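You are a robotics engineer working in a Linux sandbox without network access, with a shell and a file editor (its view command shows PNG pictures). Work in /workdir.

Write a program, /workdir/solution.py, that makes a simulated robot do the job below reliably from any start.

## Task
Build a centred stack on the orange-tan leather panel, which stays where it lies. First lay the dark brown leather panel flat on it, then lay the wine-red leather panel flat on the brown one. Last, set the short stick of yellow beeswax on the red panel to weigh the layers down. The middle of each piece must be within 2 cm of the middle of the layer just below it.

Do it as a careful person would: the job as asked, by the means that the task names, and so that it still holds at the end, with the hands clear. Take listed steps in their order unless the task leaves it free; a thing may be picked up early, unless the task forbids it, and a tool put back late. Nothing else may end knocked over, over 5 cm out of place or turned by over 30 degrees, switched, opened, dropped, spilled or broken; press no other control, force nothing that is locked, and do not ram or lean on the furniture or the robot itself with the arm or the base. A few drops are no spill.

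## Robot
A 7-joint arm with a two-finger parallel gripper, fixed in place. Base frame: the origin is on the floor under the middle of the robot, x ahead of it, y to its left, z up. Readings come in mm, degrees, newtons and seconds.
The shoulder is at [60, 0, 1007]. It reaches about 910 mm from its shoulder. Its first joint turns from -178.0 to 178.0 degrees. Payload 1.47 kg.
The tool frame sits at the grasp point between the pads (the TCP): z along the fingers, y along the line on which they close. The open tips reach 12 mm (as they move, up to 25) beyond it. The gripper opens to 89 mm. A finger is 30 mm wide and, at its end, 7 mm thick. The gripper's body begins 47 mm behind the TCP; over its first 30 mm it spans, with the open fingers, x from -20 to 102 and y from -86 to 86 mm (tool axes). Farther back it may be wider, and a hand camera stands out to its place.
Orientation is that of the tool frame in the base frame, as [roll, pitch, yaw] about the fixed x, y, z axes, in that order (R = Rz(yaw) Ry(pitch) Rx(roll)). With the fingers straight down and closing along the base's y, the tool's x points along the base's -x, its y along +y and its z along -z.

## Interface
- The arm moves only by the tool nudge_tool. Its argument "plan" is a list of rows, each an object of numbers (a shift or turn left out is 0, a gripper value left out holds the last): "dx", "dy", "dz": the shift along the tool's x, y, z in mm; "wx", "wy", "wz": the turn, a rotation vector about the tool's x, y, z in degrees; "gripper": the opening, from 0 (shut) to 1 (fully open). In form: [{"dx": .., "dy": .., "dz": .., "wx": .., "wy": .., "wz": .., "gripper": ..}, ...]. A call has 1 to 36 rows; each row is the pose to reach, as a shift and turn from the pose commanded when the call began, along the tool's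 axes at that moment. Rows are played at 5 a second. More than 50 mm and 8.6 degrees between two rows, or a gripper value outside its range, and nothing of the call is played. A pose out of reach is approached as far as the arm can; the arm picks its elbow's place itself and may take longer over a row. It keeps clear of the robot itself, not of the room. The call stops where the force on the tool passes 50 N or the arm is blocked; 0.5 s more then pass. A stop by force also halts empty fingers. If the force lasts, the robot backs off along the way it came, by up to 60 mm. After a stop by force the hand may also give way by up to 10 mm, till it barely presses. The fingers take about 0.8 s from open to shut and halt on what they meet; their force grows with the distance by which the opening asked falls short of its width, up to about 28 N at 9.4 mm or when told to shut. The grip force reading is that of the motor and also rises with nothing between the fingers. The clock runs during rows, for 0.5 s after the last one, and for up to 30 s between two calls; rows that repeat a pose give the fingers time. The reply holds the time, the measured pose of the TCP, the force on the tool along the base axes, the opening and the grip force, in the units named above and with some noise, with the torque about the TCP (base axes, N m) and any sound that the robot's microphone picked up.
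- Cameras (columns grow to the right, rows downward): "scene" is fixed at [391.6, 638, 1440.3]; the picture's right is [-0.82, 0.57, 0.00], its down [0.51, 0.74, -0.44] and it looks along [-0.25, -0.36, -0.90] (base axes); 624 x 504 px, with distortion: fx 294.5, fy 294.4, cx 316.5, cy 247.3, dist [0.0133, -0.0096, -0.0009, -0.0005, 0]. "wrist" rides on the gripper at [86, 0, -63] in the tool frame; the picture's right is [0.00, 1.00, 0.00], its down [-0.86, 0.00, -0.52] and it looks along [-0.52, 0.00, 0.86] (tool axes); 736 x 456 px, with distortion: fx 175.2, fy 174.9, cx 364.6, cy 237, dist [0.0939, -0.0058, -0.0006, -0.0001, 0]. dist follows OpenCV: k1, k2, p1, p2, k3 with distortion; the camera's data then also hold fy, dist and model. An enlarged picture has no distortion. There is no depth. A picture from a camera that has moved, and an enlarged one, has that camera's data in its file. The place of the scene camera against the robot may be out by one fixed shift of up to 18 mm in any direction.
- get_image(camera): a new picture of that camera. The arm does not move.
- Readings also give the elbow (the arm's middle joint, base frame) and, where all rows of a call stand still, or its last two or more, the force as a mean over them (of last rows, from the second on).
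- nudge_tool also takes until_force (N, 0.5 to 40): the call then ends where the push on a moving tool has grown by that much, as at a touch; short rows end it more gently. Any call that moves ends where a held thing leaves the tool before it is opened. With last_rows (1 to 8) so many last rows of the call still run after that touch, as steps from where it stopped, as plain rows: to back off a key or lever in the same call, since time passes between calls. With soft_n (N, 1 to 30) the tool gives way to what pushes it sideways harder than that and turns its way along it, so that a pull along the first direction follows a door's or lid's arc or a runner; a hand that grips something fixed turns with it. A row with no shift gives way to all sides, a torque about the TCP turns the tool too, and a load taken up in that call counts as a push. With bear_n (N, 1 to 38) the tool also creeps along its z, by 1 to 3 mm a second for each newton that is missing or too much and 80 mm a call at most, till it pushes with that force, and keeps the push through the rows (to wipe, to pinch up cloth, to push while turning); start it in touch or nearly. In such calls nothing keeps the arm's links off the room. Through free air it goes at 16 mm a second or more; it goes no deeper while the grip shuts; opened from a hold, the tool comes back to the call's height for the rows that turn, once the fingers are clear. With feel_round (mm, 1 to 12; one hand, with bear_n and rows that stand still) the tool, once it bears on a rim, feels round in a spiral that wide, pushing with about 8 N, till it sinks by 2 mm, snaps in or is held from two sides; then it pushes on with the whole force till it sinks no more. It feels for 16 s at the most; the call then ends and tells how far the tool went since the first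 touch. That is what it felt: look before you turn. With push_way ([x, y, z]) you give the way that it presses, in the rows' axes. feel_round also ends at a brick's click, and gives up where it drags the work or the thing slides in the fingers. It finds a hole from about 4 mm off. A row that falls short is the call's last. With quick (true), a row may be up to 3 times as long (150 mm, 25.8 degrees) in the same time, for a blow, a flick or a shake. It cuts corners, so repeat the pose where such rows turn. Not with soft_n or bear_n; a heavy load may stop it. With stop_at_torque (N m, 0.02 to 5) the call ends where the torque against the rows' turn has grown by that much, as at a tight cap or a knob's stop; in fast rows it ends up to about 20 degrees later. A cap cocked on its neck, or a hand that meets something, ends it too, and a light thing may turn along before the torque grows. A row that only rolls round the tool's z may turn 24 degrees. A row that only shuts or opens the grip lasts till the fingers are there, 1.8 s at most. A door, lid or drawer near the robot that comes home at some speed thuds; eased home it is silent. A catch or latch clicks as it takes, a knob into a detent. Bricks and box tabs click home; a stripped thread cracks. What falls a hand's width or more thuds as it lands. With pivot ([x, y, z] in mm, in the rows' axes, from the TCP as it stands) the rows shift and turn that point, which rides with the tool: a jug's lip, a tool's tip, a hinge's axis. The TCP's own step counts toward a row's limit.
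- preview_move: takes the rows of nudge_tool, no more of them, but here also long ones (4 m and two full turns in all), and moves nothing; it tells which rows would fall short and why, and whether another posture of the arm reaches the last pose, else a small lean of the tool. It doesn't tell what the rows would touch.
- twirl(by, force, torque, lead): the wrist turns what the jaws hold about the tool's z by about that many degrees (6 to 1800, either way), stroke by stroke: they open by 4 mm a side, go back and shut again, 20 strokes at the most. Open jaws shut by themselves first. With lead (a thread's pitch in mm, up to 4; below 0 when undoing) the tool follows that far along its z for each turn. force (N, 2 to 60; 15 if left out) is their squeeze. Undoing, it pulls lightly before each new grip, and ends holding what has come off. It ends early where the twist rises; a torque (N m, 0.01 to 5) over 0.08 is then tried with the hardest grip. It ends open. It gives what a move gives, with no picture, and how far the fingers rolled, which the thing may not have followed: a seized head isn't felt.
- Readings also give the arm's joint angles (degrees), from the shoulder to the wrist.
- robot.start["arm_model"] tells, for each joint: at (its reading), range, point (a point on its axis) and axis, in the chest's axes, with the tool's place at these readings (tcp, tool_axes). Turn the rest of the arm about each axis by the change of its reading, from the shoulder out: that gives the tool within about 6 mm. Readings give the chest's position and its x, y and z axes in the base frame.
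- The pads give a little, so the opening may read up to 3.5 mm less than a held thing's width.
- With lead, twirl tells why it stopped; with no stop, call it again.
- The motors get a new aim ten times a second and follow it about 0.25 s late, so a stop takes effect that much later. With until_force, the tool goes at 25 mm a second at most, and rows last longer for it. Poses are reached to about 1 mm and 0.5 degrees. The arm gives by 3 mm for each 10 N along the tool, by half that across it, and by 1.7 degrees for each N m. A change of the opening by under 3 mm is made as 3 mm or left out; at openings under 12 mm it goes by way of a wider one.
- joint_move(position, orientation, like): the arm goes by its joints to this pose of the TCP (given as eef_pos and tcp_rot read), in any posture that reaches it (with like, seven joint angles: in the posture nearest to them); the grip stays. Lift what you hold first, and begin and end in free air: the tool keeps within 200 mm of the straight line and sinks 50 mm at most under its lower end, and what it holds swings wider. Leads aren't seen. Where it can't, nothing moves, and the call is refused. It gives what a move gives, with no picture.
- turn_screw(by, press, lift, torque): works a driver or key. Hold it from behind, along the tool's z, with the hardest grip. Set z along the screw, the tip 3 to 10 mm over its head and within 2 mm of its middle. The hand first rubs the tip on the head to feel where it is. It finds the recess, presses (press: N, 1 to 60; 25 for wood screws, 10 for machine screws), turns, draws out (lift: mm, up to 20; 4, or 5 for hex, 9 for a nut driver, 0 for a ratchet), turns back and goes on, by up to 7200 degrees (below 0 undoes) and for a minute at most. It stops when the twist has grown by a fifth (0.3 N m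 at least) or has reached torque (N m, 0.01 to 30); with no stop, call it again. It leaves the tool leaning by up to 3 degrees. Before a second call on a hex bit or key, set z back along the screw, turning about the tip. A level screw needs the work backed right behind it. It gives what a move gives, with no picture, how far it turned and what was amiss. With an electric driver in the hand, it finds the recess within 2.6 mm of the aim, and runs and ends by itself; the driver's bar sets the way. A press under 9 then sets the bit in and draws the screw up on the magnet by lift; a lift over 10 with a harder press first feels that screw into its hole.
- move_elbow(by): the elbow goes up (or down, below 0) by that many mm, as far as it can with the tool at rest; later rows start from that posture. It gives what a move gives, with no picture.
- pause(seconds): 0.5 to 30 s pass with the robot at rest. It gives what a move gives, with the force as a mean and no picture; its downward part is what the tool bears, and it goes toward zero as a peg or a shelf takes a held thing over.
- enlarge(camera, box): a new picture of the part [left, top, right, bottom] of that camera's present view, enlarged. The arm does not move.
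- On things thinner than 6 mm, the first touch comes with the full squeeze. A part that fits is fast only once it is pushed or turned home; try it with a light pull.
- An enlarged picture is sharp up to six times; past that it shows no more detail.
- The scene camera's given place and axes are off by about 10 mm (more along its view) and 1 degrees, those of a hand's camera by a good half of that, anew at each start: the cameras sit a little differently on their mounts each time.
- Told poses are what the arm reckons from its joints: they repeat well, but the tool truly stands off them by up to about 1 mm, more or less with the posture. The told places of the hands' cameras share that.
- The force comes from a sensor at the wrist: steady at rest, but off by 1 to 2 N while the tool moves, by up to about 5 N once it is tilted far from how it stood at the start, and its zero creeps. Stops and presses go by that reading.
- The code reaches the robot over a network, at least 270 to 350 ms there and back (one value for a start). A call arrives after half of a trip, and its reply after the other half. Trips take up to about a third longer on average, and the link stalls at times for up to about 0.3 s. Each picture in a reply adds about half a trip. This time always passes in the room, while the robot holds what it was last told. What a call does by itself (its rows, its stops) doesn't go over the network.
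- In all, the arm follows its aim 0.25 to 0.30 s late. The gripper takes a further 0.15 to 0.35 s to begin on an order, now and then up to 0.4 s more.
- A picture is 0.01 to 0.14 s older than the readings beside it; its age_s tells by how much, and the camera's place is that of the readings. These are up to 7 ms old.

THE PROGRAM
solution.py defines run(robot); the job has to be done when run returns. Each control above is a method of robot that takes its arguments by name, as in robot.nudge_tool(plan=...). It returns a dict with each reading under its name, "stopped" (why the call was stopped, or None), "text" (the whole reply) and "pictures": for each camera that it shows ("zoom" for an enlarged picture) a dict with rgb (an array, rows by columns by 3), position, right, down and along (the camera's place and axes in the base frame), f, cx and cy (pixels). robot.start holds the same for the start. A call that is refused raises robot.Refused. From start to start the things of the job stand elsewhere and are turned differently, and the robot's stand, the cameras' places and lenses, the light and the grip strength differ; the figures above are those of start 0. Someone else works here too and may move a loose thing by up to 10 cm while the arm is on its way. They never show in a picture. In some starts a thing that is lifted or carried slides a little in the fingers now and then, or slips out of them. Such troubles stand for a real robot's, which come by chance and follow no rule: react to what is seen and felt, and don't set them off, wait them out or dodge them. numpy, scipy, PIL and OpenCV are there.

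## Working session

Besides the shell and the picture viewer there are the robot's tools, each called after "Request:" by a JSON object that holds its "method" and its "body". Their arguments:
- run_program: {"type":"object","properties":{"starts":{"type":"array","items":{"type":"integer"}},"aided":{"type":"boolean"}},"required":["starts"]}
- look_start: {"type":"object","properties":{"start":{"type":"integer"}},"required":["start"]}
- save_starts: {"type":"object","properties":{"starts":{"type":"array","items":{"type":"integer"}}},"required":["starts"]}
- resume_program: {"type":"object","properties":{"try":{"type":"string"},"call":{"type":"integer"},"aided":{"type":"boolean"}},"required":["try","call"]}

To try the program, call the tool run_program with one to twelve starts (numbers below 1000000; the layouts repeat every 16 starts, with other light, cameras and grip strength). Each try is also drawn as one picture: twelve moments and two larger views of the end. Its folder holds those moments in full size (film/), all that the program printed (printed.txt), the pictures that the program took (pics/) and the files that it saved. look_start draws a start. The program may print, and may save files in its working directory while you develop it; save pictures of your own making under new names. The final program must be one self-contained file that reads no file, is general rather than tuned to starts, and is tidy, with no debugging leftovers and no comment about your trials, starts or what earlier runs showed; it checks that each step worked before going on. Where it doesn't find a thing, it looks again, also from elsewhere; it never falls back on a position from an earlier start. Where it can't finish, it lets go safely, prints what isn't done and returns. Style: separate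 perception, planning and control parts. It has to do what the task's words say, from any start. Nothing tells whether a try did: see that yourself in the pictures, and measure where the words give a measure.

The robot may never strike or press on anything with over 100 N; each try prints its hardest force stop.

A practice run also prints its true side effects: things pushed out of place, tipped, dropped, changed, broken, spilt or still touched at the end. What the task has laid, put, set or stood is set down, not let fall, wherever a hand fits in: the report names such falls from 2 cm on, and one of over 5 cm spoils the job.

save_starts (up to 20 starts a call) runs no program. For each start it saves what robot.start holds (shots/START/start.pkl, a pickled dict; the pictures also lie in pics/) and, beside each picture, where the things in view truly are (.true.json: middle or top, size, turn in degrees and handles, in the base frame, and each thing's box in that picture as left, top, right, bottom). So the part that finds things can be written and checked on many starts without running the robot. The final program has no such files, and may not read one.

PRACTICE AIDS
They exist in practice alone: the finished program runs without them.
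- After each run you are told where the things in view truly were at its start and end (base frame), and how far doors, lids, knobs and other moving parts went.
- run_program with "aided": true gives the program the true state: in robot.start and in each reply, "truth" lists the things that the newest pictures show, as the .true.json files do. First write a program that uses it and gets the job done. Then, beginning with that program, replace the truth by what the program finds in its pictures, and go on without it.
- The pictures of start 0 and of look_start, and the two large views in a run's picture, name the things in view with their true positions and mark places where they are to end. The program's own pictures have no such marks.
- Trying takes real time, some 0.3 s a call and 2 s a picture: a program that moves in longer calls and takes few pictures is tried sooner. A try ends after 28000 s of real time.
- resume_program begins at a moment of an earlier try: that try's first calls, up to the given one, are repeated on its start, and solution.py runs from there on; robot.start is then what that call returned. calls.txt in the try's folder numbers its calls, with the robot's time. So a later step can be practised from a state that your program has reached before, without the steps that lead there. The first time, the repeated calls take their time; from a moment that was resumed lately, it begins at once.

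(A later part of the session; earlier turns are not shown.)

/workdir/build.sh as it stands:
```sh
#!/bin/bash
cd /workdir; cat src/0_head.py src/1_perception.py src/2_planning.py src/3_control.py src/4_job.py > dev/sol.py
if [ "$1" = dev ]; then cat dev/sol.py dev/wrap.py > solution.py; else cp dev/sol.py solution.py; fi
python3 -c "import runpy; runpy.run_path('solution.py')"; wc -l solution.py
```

```bash
cd /workdir; cat src/4_job.py dev/wrap.py
```

```text
# ======================================================================================
# The job
# ======================================================================================

class Job:
    """Builds the stack layer by layer, looking before and after each step."""
    CENTRED = 11.0     # a layer that is farther off than this is laid again
    MOST_MOVES = 20

    def __init__(self, robot):
        self.arm = Arm(robot)
        self.reach = self.arm.reach
        self.scene = Scene()
        self.first_views = [View(robot.start["pictures"]["scene"]),
                            View(robot.start["pictures"]["wrist"], self.arm.pose, self.arm.opening)]
        self.centre = None
        self.held = None   # kind and grip
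        self.map_is_stale = False
        self.failed_grips = {kind: [] for kind in LAYERS}

    def run(self):
        self.survey()
        for _ in range(self.MOST_MOVES):
            if not self.unbuilt():
                return
            if self.map_is_stale:
                self.map_table(self.look_round(self.centre))
            self.next_move()
        if self.unbuilt():
            raise Stuck("too many tries")

    def unbuilt(self):
        """The layers from the lowest one that is not centred on the one below it."""
        pieces = self.scene.pieces
        for level, (below, kind) in enumerate(zip(LAYERS, LAYERS[1:]), 1):
            if (kind not in pieces or below not in pieces or pieces[kind] not in self.scene.laid_after(below)
                    or gap(pieces[kind].base, pieces[below].base) > self.CENTRED):
                return LAYERS[level:]
        return ()

    def next_move(self):
        """Lays the next layer, or first clears away what lies on it or on the layer below."""
        kind = self.unbuilt()[0]
        below = LAYERS[LAYERS.index(kind) - 1]
        on_top = self.scene.lying_on(kind) + self.scene.lying_on(below)
        in_the_way = [piece for piece in self.scene.others(kind) if piece in on_top]
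        if in_the_way:
            self.transfer(in_the_way[-1].kind, None)
        else:
            self.transfer(kind, below)

    # ---- looking

    def look(self):
        return self.arm.look(self.scene.mount)

    def go_high(self, pose):
        self.arm.rise_to(self.scene.table + SAFE_HEIGHT)
        return self.arm.swing(pose)

    def look_from(self, pose):
        self.go_high(pose)
        return self.look()

    def look_round(self, centre):
        return [self.look_from(pose) for pose in self.reach.views_round(centre)]

    def spot(self, views, kind):
        """Strong sightings of a kind anywhere on the table within the arm's reach."""
        shoulder = self.reach.shoulder
        found = [find(view, kind, self.scene.table, shoulder, 870.0) for view in views]
        return [s for s in found if s is not None and s.strong and 250 < gap(s.piece.base, shoulder) < 870]

    def spot_all(self, views):
        found = {kind: most_seen(self.spot(views, kind)) for kind in LAYERS}
        return {kind: sighting.piece for kind, sighting in found.items() if sighting is not None}

    def search_points(self):
        """Points of the table's level all round the arm, the nearest to the hand first."""
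        azimuth = self.reach.azimuth(self.arm.pose.position)
        ring = sorted(range(-135, 136, 45), key=lambda angle: abs(angle - azimuth))
        foot = np.array([*self.reach.shoulder[:2], self.scene.table])
        return [foot + 580 * heading(angle) for angle in ring]

    def survey(self):
        """Finds the pieces, feels for the table, calibrates the hand camera and maps the clutter."""
        views = list(self.first_views)
        pieces = self.spot_all(views)
        hints = [middle_of(pieces.values())] if pieces else []
        for point in hints + self.search_points():
            if len(pieces) == len(LAYERS):
                break
            views.append(self.look_from(self.reach.viewpoint(point + UP * 200, 0, 12)))
            pieces = {**pieces, **self.spot_all(views[-1:])}
        if not pieces:
            raise Stuck("none of the pieces is to be seen")
        self.centre = middle_of(pieces.values())
        self.scene.pieces = pieces
        views = self.look_round(self.centre)
        self.fit_to(views)
        self.feel_for_table()
        self.fit_to(views)
        for kind in LAYERS:
            if kind not in self.scene.pieces:
                self.scene.pieces[kind] = Piece(kind, self.centre, 0.0)
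                self.search(kind)
                self.map_is_stale = True

    def fit_to(self, views):
        panels = [s for kind in LAYERS if kind.flat for s in self.spot(views, kind)]
        if len(panels) < 4:
            raise Stuck("too few views of the panels to calibrate the hand camera")
        self.scene.mount, misfit = calibrate(panels)
        if misfit > 1.5:
            raise Stuck("the views of the panels don't agree")
        for view in views:
            view.set_mount(self.scene.mount)
        pieces = {**self.scene.pieces, **self.spot_all(views)}
        self.scene.pieces = {kind: pieces[kind].at_height(self.scene.table) for kind in LAYERS if kind in pieces}
        self.map_table(views)

    def map_table(self, views):
        self.scene.clutter = Clutter(views, self.scene.pieces.values(), self.centre, self.scene.table)
        self.map_is_stale = False

    def feel_for_table(self):
        arm, spot = self.arm, touch_spot(self.scene, self.reach, self.centre)
        above = Pose.with_tips_at(spot + UP * SAFE_HEIGHT, self.reach.azimuth(spot), 0, 20.0)
        self.go_high(above)
        arm.move(above.shifted(-UP * 60), 20.0)
        arm.lower_gently(above.shifted(-UP * (SAFE_HEIGHT - 10)))
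        if not arm.touch_down(above.shifted(-UP * (SAFE_HEIGHT + 40))):
            raise Stuck("the table was not felt")
        self.scene.table = self.centre[2] = arm.tips[2]
        arm.rise_to(self.scene.table + SAFE_HEIGHT)

    def search(self, kind):
        """Looks for a piece from more and more places until it is clearly seen."""
        scene = self.scene
        last = scene.pieces[kind].at_height(scene.table).base
        poses = [self.reach.viewpoint(last + UP * 150, twist, 10) for twist in (0, 60, -60)]
        poses += self.reach.views_round(last)
        poses += [self.reach.viewpoint(point + UP * 200, 0, 12) for point in self.search_points()]
        for tried, pose in enumerate(poses, 1):
            view = self.look_from(pose)
            sighting = scene.track(view, kind, radius=450.0)
            if sighting is not None and (sighting.strong or (tried > 3 and sighting.pinned and sighting.score > 0.3)):
                scene.note(sighting.piece)
                return
        raise Stuck(f"the {kind.name} is nowhere to be seen")

    def refresh(self, view, held=None):
        """Notes what the view clearly shows of the pieces that have moved, and of the clutter."""
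        scene = self.scene
        for kind in reversed(list(scene.pieces)):
            sighting = scene.track(view, kind, held)
            if sighting is not None and sighting.strong and gap(sighting.piece.base, scene.pieces[kind].base) > 6:
                scene.note(sighting.piece)
        shown = list(scene.pieces.values()) + ([] if held is None else [held])
        under_hand = np.array([*self.arm.tips[:2], scene.table])
        self.map_is_stale |= scene.clutter.is_outdated(view, shown, under_hand)

    def inspect(self, kind):
        """Measures where a piece has come to lie, and where the layers under it are."""
        scene = self.scene
        self.arm.rise_to(scene.table + SAFE_HEIGHT)
        view = self.look()
        sighting = scene.track(view, kind)
        if sighting is not None and sighting.strong:
            scene.note(sighting.piece)
        else:
            self.search(kind)
            view = self.look()
        for lower in reversed([other for other in scene.pieces if other != kind and scene.lying_on(other)]):
            sighting = scene.track(view, lower)
            if sighting is not None and sighting.pinned:
                scene.note(sighting.piece)
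            elif scene.has_moved(view, lower):
                self.search(lower)
        self.refresh(view)

    # ---- handling

    def goal_for(self, kind, below):
        """Where a piece is to lie: centred on the layer below or, with none, on a free spot."""
        if below is not None:
            layer = self.scene.pieces[below]
            return Piece(kind, layer.at_height(layer.top).base, layer.yaw)
        goal = free_place(self.scene, self.reach, self.scene.pieces.get(kind) or self.in_hand())
        if goal is None:
            raise Stuck(f"there is no free spot for the {kind.name}")
        return goal

    def in_hand(self):
        kind, grip = self.held
        return grip.piece_at(self.arm.pose, kind)

    def transfer(self, kind, below):
        grip = self.approach(kind, below)
        if grip is None or not self.pick(kind, grip):
            return
        if not self.deliver(below) and self.still_held():
            self.deliver(None)
        if self.held is not None:
            self.let_go_here()
        self.inspect(kind)

    def approach(self, kind, below):
        """Brings the open hand over the piece as it lies now; gives the grip, or None."""
        scene, failed = self.scene, self.failed_grips[kind]
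        for _ in range(4):
            piece = scene.pieces[kind]
            grip = best_grip(scene, self.reach, piece, self.goal_for(kind, below), failed)
            if grip is None or (kind.flat and len(failed) >= 3):
                self.slide_clear(kind)
                return None
            pose = grip.pose(piece.at_height(scene.table), grip.opening)
            self.go_high(self.reach.brought_in(pose.shifted(UP * SAFE_HEIGHT), 10))
            points = hand_at(pose, grip.opening)
            height = max(65.0, np.max(scene.height(points, 20, ()) - points[:, 2]) + 15)
            self.arm.move(self.reach.brought_in(pose.shifted(UP * height)), grip.opening)
            view = self.look()
            self.refresh(view)
            sighting = scene.track(view, kind)
            if sighting is not None and sighting.strong:
                scene.note(sighting.piece)
            elif scene.has_moved(view, kind, by=10.0):
                self.search(kind)
            now = scene.pieces[kind]
            if gap(now.base, piece.base) < 5 and abs(wrap(now.yaw - piece.yaw, 180)) < 5:
                scene.note(replace(now, yaw=piece.yaw + wrap(now.yaw - piece.yaw, 180)))
                return grip
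        return None

    def pick(self, kind, grip):
        """Lowers the fingers to both sides of the piece and shuts them; tells whether it is held."""
        arm, scene = self.arm, self.scene
        piece = scene.pieces[kind]
        pose = grip.pose(piece, grip.opening)
        ready = pose.shifted(UP * (piece.top + 8 - pose.tips(grip.opening)[2]))
        arm.move(self.reach.brought_in(ready.shifted(UP * (arm.pose.position[2] - ready.position[2]))))
        arrived = arm.lower_gently(ready)
        if scene.has_moved(self.look(), kind, by=4.0 if kind.flat else 7.0):
            arm.rise_to(scene.table + SAFE_HEIGHT)
            self.search(kind)
            if gap(scene.pieces[kind].base, piece.base) > 4:
                return False
            arrived = False
        if arrived and self.grasp(piece, grip, pose):
            self.held = (kind, replace(grip, aside=0.0))
            del scene.pieces[kind]
            self.failed_grips[kind].clear()
            return True
        self.failed_grips[kind].append((pose.tips(grip.opening), pose.yaw))
        arm.rise_to(scene.table + SAFE_HEIGHT)
        return False

    def grasp(self, piece, grip, pose):
        """A panel on the table is pinched with the tips on the table, other pieces just over their support."""
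        arm = self.arm
        if piece.kind.flat:
            on_table = piece.base[2] < self.scene.table + 1
            arm.touch_down(pose.shifted(UP * (-1.5 if on_table else 0.5)))
            too_high = arm.tips[2] - piece.base[2]
            shut = too_high < 9 and arm.pinch(grip.span, 0.8 if on_table and too_high < 2 else 0.0)
        else:
            arm.lower_gently(grip.pose(piece, grip.span))
            shut = arm.tips[2] < piece.top - 6 and arm.pinch(grip.span, np.inf)
        if not shut:
            arm.set_opening(grip.opening)
        return shut

    def still_held(self):
        """Whether the piece is between the pads; one that has slipped out is noted under the hand."""
        if self.held is not None and not self.arm.holds(self.held[1].span):
            self.scene.lay(self.in_hand())
            self.held = None
        return self.held is not None

    def follow_slide(self, view):
        """Measures where the piece sits between the pads, as it may have slid."""
        (kind, grip), expected = self.held, self.in_hand()
        sighting = find(view, kind, expected.base[2], expected.base, 90.0, (), expected)
        if sighting is not None and sighting.pinned and sighting.score > 0.4:
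            slide, yaw = sighting.piece.base - expected.base, self.arm.pose.yaw
            if abs(slide @ heading(yaw + 90)) < 5 and abs(wrap(sighting.piece.yaw - expected.yaw, 180)) < 8:
                self.held = (kind, replace(grip, ahead=grip.ahead - slide @ heading(yaw)))

    def carry_to(self, pose, lowest):
        """Carries the piece to above a pose; tells whether it arrived there, still held."""
        arm, scene, (kind, grip) = self.arm, self.scene, self.held
        lowest = max(lowest, 75.0) if self.map_is_stale else lowest
        route = carry_route(scene, self.reach, grip, kind, arm.pose, pose, lowest)
        poses = arm.line_to(route[0], 15.0) + route[1:]
        if not (arm.can_follow(poses) and arm.follow(poses)) and self.still_held():
            high = UP * (scene.table + SAFE_HEIGHT - route[-1].tips(grip.span)[2])
            arm.rise_to(scene.table + SAFE_HEIGHT)
            if self.still_held() and arm.swing(self.reach.brought_in(route[-1].shifted(high), 10)):
                arm.move(route[-1], step=20.0)
        return self.still_held() and arm.is_at(route[-1])

    def setting(self, goal):
        """The hand's pose that sets the held piece at the goal, or None."""
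        grip = self.held[1]
        _, piece = best_setting(self.scene, self.reach, grip, goal)
        return None if piece is None else grip.pose(piece, grip.span)

    def sight_target(self, below):
        """Stops short of the layer below, so that it shows past the held piece, and measures it."""
        scene, kind = self.scene, self.held[0]
        for back, aside, height in ((55, 0, 30), (55, 0, 30), (70, 0, 90), (0, 120, 110), (0, -120, 110)):
            pose = self.setting(self.goal_for(kind, below))
            if pose is None:
                return False
            ahead = self.held[1].ahead
            shift = -(back - min(ahead, 0)) * heading(pose.yaw) + aside * heading(pose.yaw + 90)
            if not self.carry_to(pose.shifted(shift), height):
                return False
            view, last = self.look(), scene.pieces[below]
            self.follow_slide(view)
            self.refresh(view, self.in_hand())
            sighting = scene.track(view, below, self.in_hand())
            if sighting is not None and sighting.pinned and sighting.score > 0.15:
                scene.note(sighting.piece)
                if gap(sighting.piece.base, last.base) < 8:
                    return True
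        return False

    def deliver(self, below):
        """Carries the held piece to its goal and sets it down; tells whether that was done."""
        arm, scene, kind = self.arm, self.scene, self.held[0]
        goal = self.goal_for(kind, below)
        for _ in range(3):
            if below is not None:
                if not self.sight_target(below) or self.unbuilt()[0] != kind:
                    return False
                goal = self.goal_for(kind, below)
            pose = self.setting(goal)
            if pose is None or not self.carry_to(pose, 30.0):
                return False
            pose = self.hover(goal, below)
            if not self.still_held():
                return False
            if pose is not None:
                arm.touch_down(pose.shifted(UP * (scene.table - goal.base[2] - 8)))
                if not self.still_held():
                    return False
                if -2.5 < self.in_hand().base[2] - goal.base[2] < 25 or below is None:
                    self.release()
                    return True
        return False

    def hover(self, goal, below):
        """Lowers the piece to just over its goal; gives the pose to set it, or None if things changed."""
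        for _ in range(3):
            pose = self.setting(goal)
            if pose is None or abs(wrap(pose.yaw - self.arm.pose.yaw)) > 15:
                return None
            self.arm.lower_gently(pose.shifted(UP * 10))
            if not self.still_held():
                return None
            view = self.look()
            self.follow_slide(view)
            if below is not None and self.scene.has_moved(view, below, self.in_hand(), by=8.0):
                return None
            if gap(self.in_hand().base, goal.base) < 3:
                break
        return self.arm.pose.shifted(UP * (goal.base[2] - self.in_hand().base[2]))

    def release(self):
        self.scene.lay(self.in_hand())
        self.arm.set_opening(self.held[1].span + 9)
        self.held = None

    def let_go_here(self):
        """Sets the held piece down on whatever is under it."""
        arm = self.arm
        floor = arm.pose.shifted(UP * (self.scene.table - self.in_hand().base[2]))
        arm.lower_gently(floor.shifted(UP * 10))
        arm.touch_down(floor.shifted(-UP * 8))
        self.release()

    def slide_clear(self, kind):
        """Slides a panel that can't be gripped where it lies to a free spot, with the shut fingers on top."""
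        arm, scene = self.arm, self.scene
        piece = scene.pieces[kind]
        there = free_place(scene, self.reach, piece, sliding=True) if kind.flat else None
        yaw = self.reach.azimuth(piece.base)
        poses = [Pose.with_tips_at(piece.at_height(piece.top).base, yaw, lean, 20.0) for lean in range(0, 46, 5)]
        poses = [pose for pose in poses if self.reach.stretch(pose) < self.reach.limit - 10]
        if there is None or not poses:
            raise Stuck(f"the {kind.name} can't be gripped where it lies")
        self.go_high(self.reach.brought_in(poses[0].shifted(UP * SAFE_HEIGHT), 10))
        arm.move(poses[0].shifted(UP * 65), 20.0)
        arm.lower_gently(poses[0].shifted(UP * 10))
        if not scene.has_moved(self.look(), kind, by=15.0) and arm.touch_down(poses[0].shifted(-UP * 3)):
            shift = (there.base - piece.base) * [1, 1, 0]
            arm.move(arm.pose.shifted(shift), step=5.0, bear_n=4)
            scene.note(there)
        self.failed_grips[kind].clear()
        self.inspect(kind)

    def withdraw(self):
        """Lets go of what is held and takes the hand clear."""
        if self.still_held():
            self.let_go_here()
        self.arm.rise_to(self.scene.table + SAFE_HEIGHT)


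def middle_of(pieces):
    """The middle of the box round the pieces."""
    bases = np.array([piece.base for piece in pieces])
    return (bases.min(axis=0) + bases.max(axis=0)) / 2


def run(robot):
    job = Job(robot)
    try:
        job.run()
    except (Stuck, robot.Refused) as reason:
        print(f"Stopped: {reason}.")
    job.withdraw()
    unbuilt = job.unbuilt()
    if unbuilt:
        print("Not done: laying the " + ", the ".join(kind.name for kind in unbuilt) + ".")
        return
    pieces = job.scene.pieces
    for below, kind in zip(LAYERS, LAYERS[1:]):
        print(f"The {kind.name} lies {gap(pieces[kind].base, pieces[below].base):.0f} mm "
              f"off the middle of the {below.name}.")


# ---- dev logging
import pickle as _pk, sys as _sys, time as _time, traceback as _tb
_run=run
def _short(x):
    if isinstance(x,Piece): return f"{x.kind.name[:3]}({x.base[0]:.1f},{x.base[1]:.1f},{x.base[2]:.1f},{x.yaw:.0f})"
    if isinstance(x,Kind): return x.name[:3]
    if isinstance(x,Pose): return f"P({x.position[0]:.0f},{x.position[1]:.0f},{x.position[2]:.0f},{x.yaw:.0f},{x.lean:.0f})"
    if isinstance(x,Grip): return f"G(t{x.turn} s{x.span} a{x.ahead:.1f} b{x.aside} o{x.opening} l{x.lean})"
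    if isinstance(x,View): return 'view'
    if isinstance(x,(list,tuple)): return '['+','.join(map(_short,x[:4]))+']'
    if isinstance(x,float): return f"{x:.1f}"
    return str(x)
def run(robot):
    log=open('log.txt','w'); views=[]; st={'d':0,'t':0,'job':None}
    def P(*a): print('  '*st['d']+' '.join(map(str,a)),file=log,flush=True)
    def trace(cls,names):
        for n in names:
            def mk(f,n):
                def g(self,*a,**k):
                    if cls is Job: st['job']=self
                    P('>',n,*map(_short,a)); st['d']+=1
                    try: r=f(self,*a,**k)
                    finally: st['d']-=1
                    if r is not None or cls is Job:
                        j=st['job']; P('<',n,_short(r),f"t={st['t']} tips={np.round(j.arm.tips,1).tolist()} w={j.arm.opening}", *( [_short(p) for p in j.scene.pieces.values()]+[j.map_is_stale] if n in('survey','inspect','search','approach','sight_target') else []), _short(j.held[1]) if j.held and n in('sight_target','hover') else '')
                    return r
                return g
            setattr(cls,n,mk(getattr(cls,n),n))
    trace(Job,['survey','feel_for_table','search','inspect','approach','pick','grasp','sight_target','deliver','hover','carry_to','let_go_here','slide_clear','map_table'])
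    trace(Arm,['touch_down'])
    class R:
        Refused=robot.Refused; start=robot.start
        def __getattr__(s,n):
            def f(**k):
                try: r=getattr(robot,n)(**k)
                except robot.Refused as e: P('REFUSED',n,e); raise
                st['t']=r.get('t',st['t'])
                if n=='preview_move' and r.get('would fall short'): P('PREVIEW',r['text'][:200])
                if 'out of reach' in r['text'] or (r.get('stopped') and 'as much as was asked' not in r['stopped']): P('NOTE',n,(r.get('stopped') or r['text'].split('out of reach')[1])[:160],r.get('joint angles'))
                if 'sound' in r['text'] or 'thud' in r['text']: P('SOUND',[l for l in r['text'].split('\n') if 'sound' in l or 'thud' in l])
                if n=='get_image' and k['camera']=='wrist':
                    j=st['job']; tr=r.get('truth') or []
                    views.append(dict(pic=r['pictures']['wrist'],pose=(j.arm.pose.position,j.arm.pose.yaw,j.arm.pose.lean),w=j.arm.opening,truth=tr,mount=j.scene.mount,t=st['t']))
                    P('look',len(views)-1,'q',[round(q) for q in j.arm.joints],*[(t['name'][0],*map(int,t['centre']),int(t['yaw']))+((t['tilt'],) if t['tilt'] else ()) for t in tr if 'panel' in t['name'] and t['yaw'] not in(-137,178) or 'wax' in t['name']])
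                return r
            return f
    try: _run(R())
    finally:
        j=st['job']; _pk.dump((views,j.scene.clutter and j.scene.clutter.heights),open('views.pkl','wb'))
```

```bash
cd /workdir; ./build.sh dev; ls runs; cat dev/t1.py dev/t2.py
```

```text
1392 solution.py
002_start0
003_start0
004_start5
005_start15
006_start2
006_start4
006_start9
007_start13
007_start15
007_start2
007_start4
007_start7
007_start9
008_start2
import pickle,sys,time
exec(open('src/0_head.py').read()+open('src/1_perception.py').read())
def mk(v,m=np.zeros(6)):
    R=v['R']; return View(v['pic'],Pose(v['p'],np.degrees(np.arctan2(R[1,0],R[0,0])),np.degrees(np.arcsin(R[2,0]))),v['w'],m)
def truth(v):
    pan=[t for t in v['truth'] if 'panel' in t['name']]; T={}
    if len(pan)>=3 and abs(pan[2]['yaw']+137)>.5 and pan[2]['yaw']!=178:
        for k,t in zip((BROWN,ORANGE,RED),pan): T[k]=Piece(k,np.array([*t['centre'][:2],t['foot_top_z'][0]]),t['yaw']+90)
    for t in v['truth']:
        if 'wax' in t['name']: T[WAX]=Piece(WAX,np.array([*t['centre'][:2],t['foot_top_z'][0]]),t['yaw'])
    return T
def err(p,t): 
    d=p.base-t.base; return '%5.1f %5.1f %5.1f'%(d@heading(t.yaw),d@heading(t.yaw+90),wrap(p.yaw-t.yaw,180))
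if __name__=='__main__':
  ims=[]
  for s in [4,9,15,13,7,2]:
    V=pickle.load(open(f'runs/007_start{s}/views.pkl','rb'))
    T=truth(V[4]); cen=np.mean([p.base for p in T.values()],0)
    t0=time.time(); views=[mk(v) for v in V[:4]]; m=np.zeros(6)
    for it in range(2):
        S=[x for v in views for k in LAYERS[:3] if (x:=find(v,k,760,cen,400)) and x.score>0.5]
        m,r=calibrate(S)
        for v in views: v.set_mount(m)
    print(s,len(S),m.round(2),round(r,2),round(time.time()-t0,1))
    for k in LAYERS:
        print('  ',k.name[:5],' | '.join((err(x.piece,T[k])+' %.2f'%x.score) if (x:=find(v,k,760,cen,400)) else '-' for v in views+[mk(V[4],m)]))
    t0=time.time(); C=Clutter(views,list(T.values()),cen,760.); print('  map',round(time.time()-t0,1),[(t[:,:2].mean(0).round(),t[:,2].max()-760) for t in C.tools])
    ims.append(cv2.applyColorMap(np.clip(np.sqrt(C.heights/70)*255,0,255).astype('u1'),cv2.COLORMAP_JET)[::-1])
    pickle.dump(m,open(f'dev/m{s}.pkl','wb'))
  cv2.imwrite('pics/a.png',np.vstack([np.hstack(ims[:3]),np.hstack(ims[3:])]))
exec(open('dev/t1.py').read().split("if __name__")[0])
tiles=[]
for s in [4,9,15,13,7,2]:
    V=pickle.load(open(f'runs/007_start{s}/views.pkl','rb')); m=pickle.load(open(f'dev/m{s}.pkl','rb'))
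    for v in V:
        T=truth(v)
        if WAX not in T: continue
        w=mk(v,m); t=T[WAX]
        x=find(w,WAX,t.base[2],t.base,170)
        e=None if x is None else gap(x.piece.base,t.base)
        if 'wax' in v['tag']: print(s,v['tag'],x and (err(x.piece,t),round(x.score,2)))
        if (e is None or e>5) and ('wax' in v['tag'] or v['tag']=='survey'):
            u,vv=w.project(t.corners(25)); a,b,c,d=int(max(0,u.min())),int(min(735,u.max())),int(max(0,vv.min())),int(min(455,vv.max()))
            if b-a<5 or d-c<5: continue
            im=v['pic']['rgb'][:,:,::-1].copy(); mm=np.dstack([w.match(WAX)*255,w.open_sight*90,w.match(WAX)*255]).astype('u1')
            tl=np.vstack([cv2.resize(i[c:d,a:b],(200,170)) for i in (im,mm)]); cv2.putText(tl,f"{s} {v['tag']}",(2,14),0,.5,(0,255,0)); tiles.append(tl)
while len(tiles)%6: tiles.append(tiles[0]*0)
cv2.imwrite('pics/a.png',np.vstack([np.hstack(tiles[i:i+6]) for i in range(0,len(tiles),6)]))
```

Request:
{"method": "run_program", "body": {"starts": [0,3], "aided": true}}

```text
start 0: the program ran to its end; ended at 359 s after 202 calls; force stops 0; side effects: none; picture: runs/010_start0/film.png
truly, at the start (base frame, mm): stiff leather panel middle [496.0, 363.0, 761.0], turned 176.0 degrees; stiff leather panel middle [607.0, 440.0, 761.0], turned -106.0 degrees; stiff leather panel middle [669.0, 235.0, 761.0], turned -175.0 degrees; beeswax block middle [382.0, 441.0, 770.0], turned -8.0 degrees; felt dauber middle [385.0, 362.0, 787.0], turned 180.0 degrees; nail brush middle [385.0, 232.0, 777.0], turned -90.0 degrees
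truly, at the end (base frame, mm): stiff leather panel middle [496.0, 363.0, 761.0], turned 176.0 degrees; stiff leather panel middle [607.0, 440.0, 761.0], turned -106.0 degrees; stiff leather panel middle [669.0, 235.0, 761.0], turned -175.0 degrees; beeswax block middle [382.0, 441.0, 770.0], turned -8.0 degrees; felt dauber middle [385.0, 362.0, 787.0], turned 180.0 degrees; stiff leather panel middle [585.0, 282.0, 761.0], turned 178.0 degrees; nail brush middle [385.0, 232.0, 777.0], turned -90.0 degrees; empty bobbin middle [500.0, 152.0, 766.0], turned -100.0 degrees; empty bobbin middle [550.0, 152.0, 766.0], turned -140.0 degrees; empty bobbin middle [600.0, 152.0, 766.0], turned 180.0 degrees; zip pull middle [759.0, 376.0, 765.0], turned to -0.0 degrees (shut 0.0, open 165.0); zip tape middle [756.0, 330.0, 761.0], turned to 0.0 degrees (shut 0.0, open 100.0); zip slider middle [759.0, 388.0, 762.0], slid to -0.0 (shut 0.0, open 312.0); zip tape middle [759.0, 391.0, 762.0], turned to 0.0 degrees (shut 0.0, open 100.0); zip tape middle [749.0, 271.0, 762.0], turned to -0.0 degrees (shut 0.0, open 100.0); two-way coil zip middle [740.0, 213.0, 764.0], turned 180.0 degrees
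truly, parts that move: zip tape turns from 0 (shut) to 100 (open) degrees: 0 at the start, 0 to 0 on the way, 0 at the end; zip pull turns from 0 (shut) to 165 (open) degrees: -0 at the start, -0 to -0 on the way, -0 at the end; zip slider slides from 0 (shut) to 312 (open) mm: -0 at the start, -0 to -0 on the way, -0 at the end; zip tape turns from 0 (shut) to 100 (open) degrees: 0 at the start, 0 to 0 on the way, 0 at the end; zip tape turns from 0 (shut) to 100 (open) degrees: -0 at the start, -0 to -0 on the way, -0 at the end; zip tape turns from 0 (shut) to 100 (open) degrees: -0 at the start, -0 to -0 on the way, -0 at the end; zip tape turns from 0 (shut) to 100 (open) degrees: 0 at the start, 0 to 0 on the way, 0 at the end; zip tape turns from 0 (shut) to 100 (open) degrees: -0 at the start, -0 to -0 on the way, -0 at the end
Stopped: too many tries.
Not done: laying the brown panel, the red panel, the beeswax.

start 3: the program ran to its end; ended at 224 s after 138 calls; force stops 0; side effects: none; picture: runs/010_start3/film.png
truly, at the start (base frame, mm): stiff leather panel middle [112.0, 485.0, 761.0], turned -139.0 degrees; stiff leather panel middle [214.0, 571.0, 761.0], turned -11.0 degrees; stiff leather panel middle [267.0, 325.0, 761.0], turned -130.0 degrees; beeswax block middle [-5.0, 445.0, 770.0], turned -174.0 degrees; nail brush middle [234.0, 240.0, 777.0], turned -45.0 degrees; empty bobbin middle [372.0, 265.0, 766.0], turned -55.0 degrees; empty bobbin middle [407.0, 300.0, 766.0], turned -95.0 degrees; stiff leather panel middle [340.0, 417.0, 761.0], turned -137.0 degrees; empty bobbin middle [443.0, 335.0, 766.0], turned -135.0 degrees; felt dauber middle [142.0, 332.0, 787.0], turned -135.0 degrees; job card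 middle [465.0, 217.0, 761.0], turned -131.0 degrees; zip tape middle [485.0, 478.0, 762.0], turned to -0.0 degrees (shut 0.0, open 100.0); zip tape middle [526.0, 428.0, 763.0], turned to -0.0 degrees (shut 0.0, open 100.0); zip tape middle [447.0, 522.0, 762.0], turned to 0.0 degrees (shut 0.0, open 100.0); ink pad middle [453.0, 63.0, 768.0], turned -135.0 degrees; gold-toothed zip middle [491.0, 517.0, 762.0], turned -135.0 degrees
truly, at the end (base frame, mm): stiff leather panel middle [210.0, 575.0, 764.0], turned 167.0 degrees; stiff leather panel middle [212.0, 570.0, 761.0], turned -10.0 degrees; stiff leather panel middle [210.0, 577.0, 767.0], turned 167.0 degrees; beeswax block middle [210.0, 579.0, 779.0], turned -103.0 degrees; zip pull middle [305.0, 697.0, 765.0], turned to -0.0 degrees (shut 0.0, open 165.0); zip tape middle [336.0, 662.0, 761.0], turned to 0.0 degrees (shut 0.0, open 100.0); zip slider middle [298.0, 705.0, 762.0], slid to -0.0 (shut 0.0, open 312.0); zip tape middle [295.0, 707.0, 762.0], turned to 0.0 degrees (shut 0.0, open 100.0); zip tape middle [373.0, 615.0, 762.0], turned to -0.0 degrees (shut 0.0, open 100.0); zip tape middle [349.0, 697.0, 763.0], turned to -0.0 degrees (shut 0.0, open 100.0); zip tape middle [301.0, 746.0, 764.0], turned to 0.0 degrees (shut 0.0, open 100.0); fine metal zip middle [393.0, 652.0, 764.0], turned -135.0 degrees; zip tape middle [361.0, 714.0, 762.0], turned to 0.0 degrees (shut 0.0, open 100.0); two-way coil zip middle [408.0, 568.0, 764.0], turned -135.0 degrees; zip tape middle [322.0, 760.0, 763.0], turned to -0.0 degrees (shut 0.0, open 100.0); zip slider middle [311.0, 769.0, 762.0], slid to -0.0 (shut 0.0, open 364.0)
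truly, parts that move: zip tape turns from 0 (shut) to 100 (open) degrees: -0 at the start, -0 to -0 on the way, -0 at the end; zip tape turns from 0 (shut) to 100 (open) degrees: -0 at the start, -0 to -0 on the way, -0 at the end; zip tape turns from 0 (shut) to 100 (open) degrees: 0 at the start, 0 to 0 on the way, 0 at the end; zip pull turns from 0 (shut) to 165 (open) degrees: -0 at the start, -0 to -0 on the way, -0 at the end; zip tape turns from 0 (shut) to 100 (open) degrees: 0 at the start, 0 to 0 on the way, 0 at the end; zip slider slides from 0 (shut) to 312 (open) mm: -0 at the start, -0 to -0 on the way, -0 at the end; zip tape turns from 0 (shut) to 100 (open) degrees: 0 at the start, 0 to 0 on the way, 0 at the end; zip tape turns from 0 (shut) to 100 (open) degrees: -0 at the start, -0 to -0 on the way, -0 at the end
The brown panel lies 6 mm off the middle of the orange panel.
The red panel lies 3 mm off the middle of the brown panel.
The beeswax lies 0 mm off the middle of the red panel.
```

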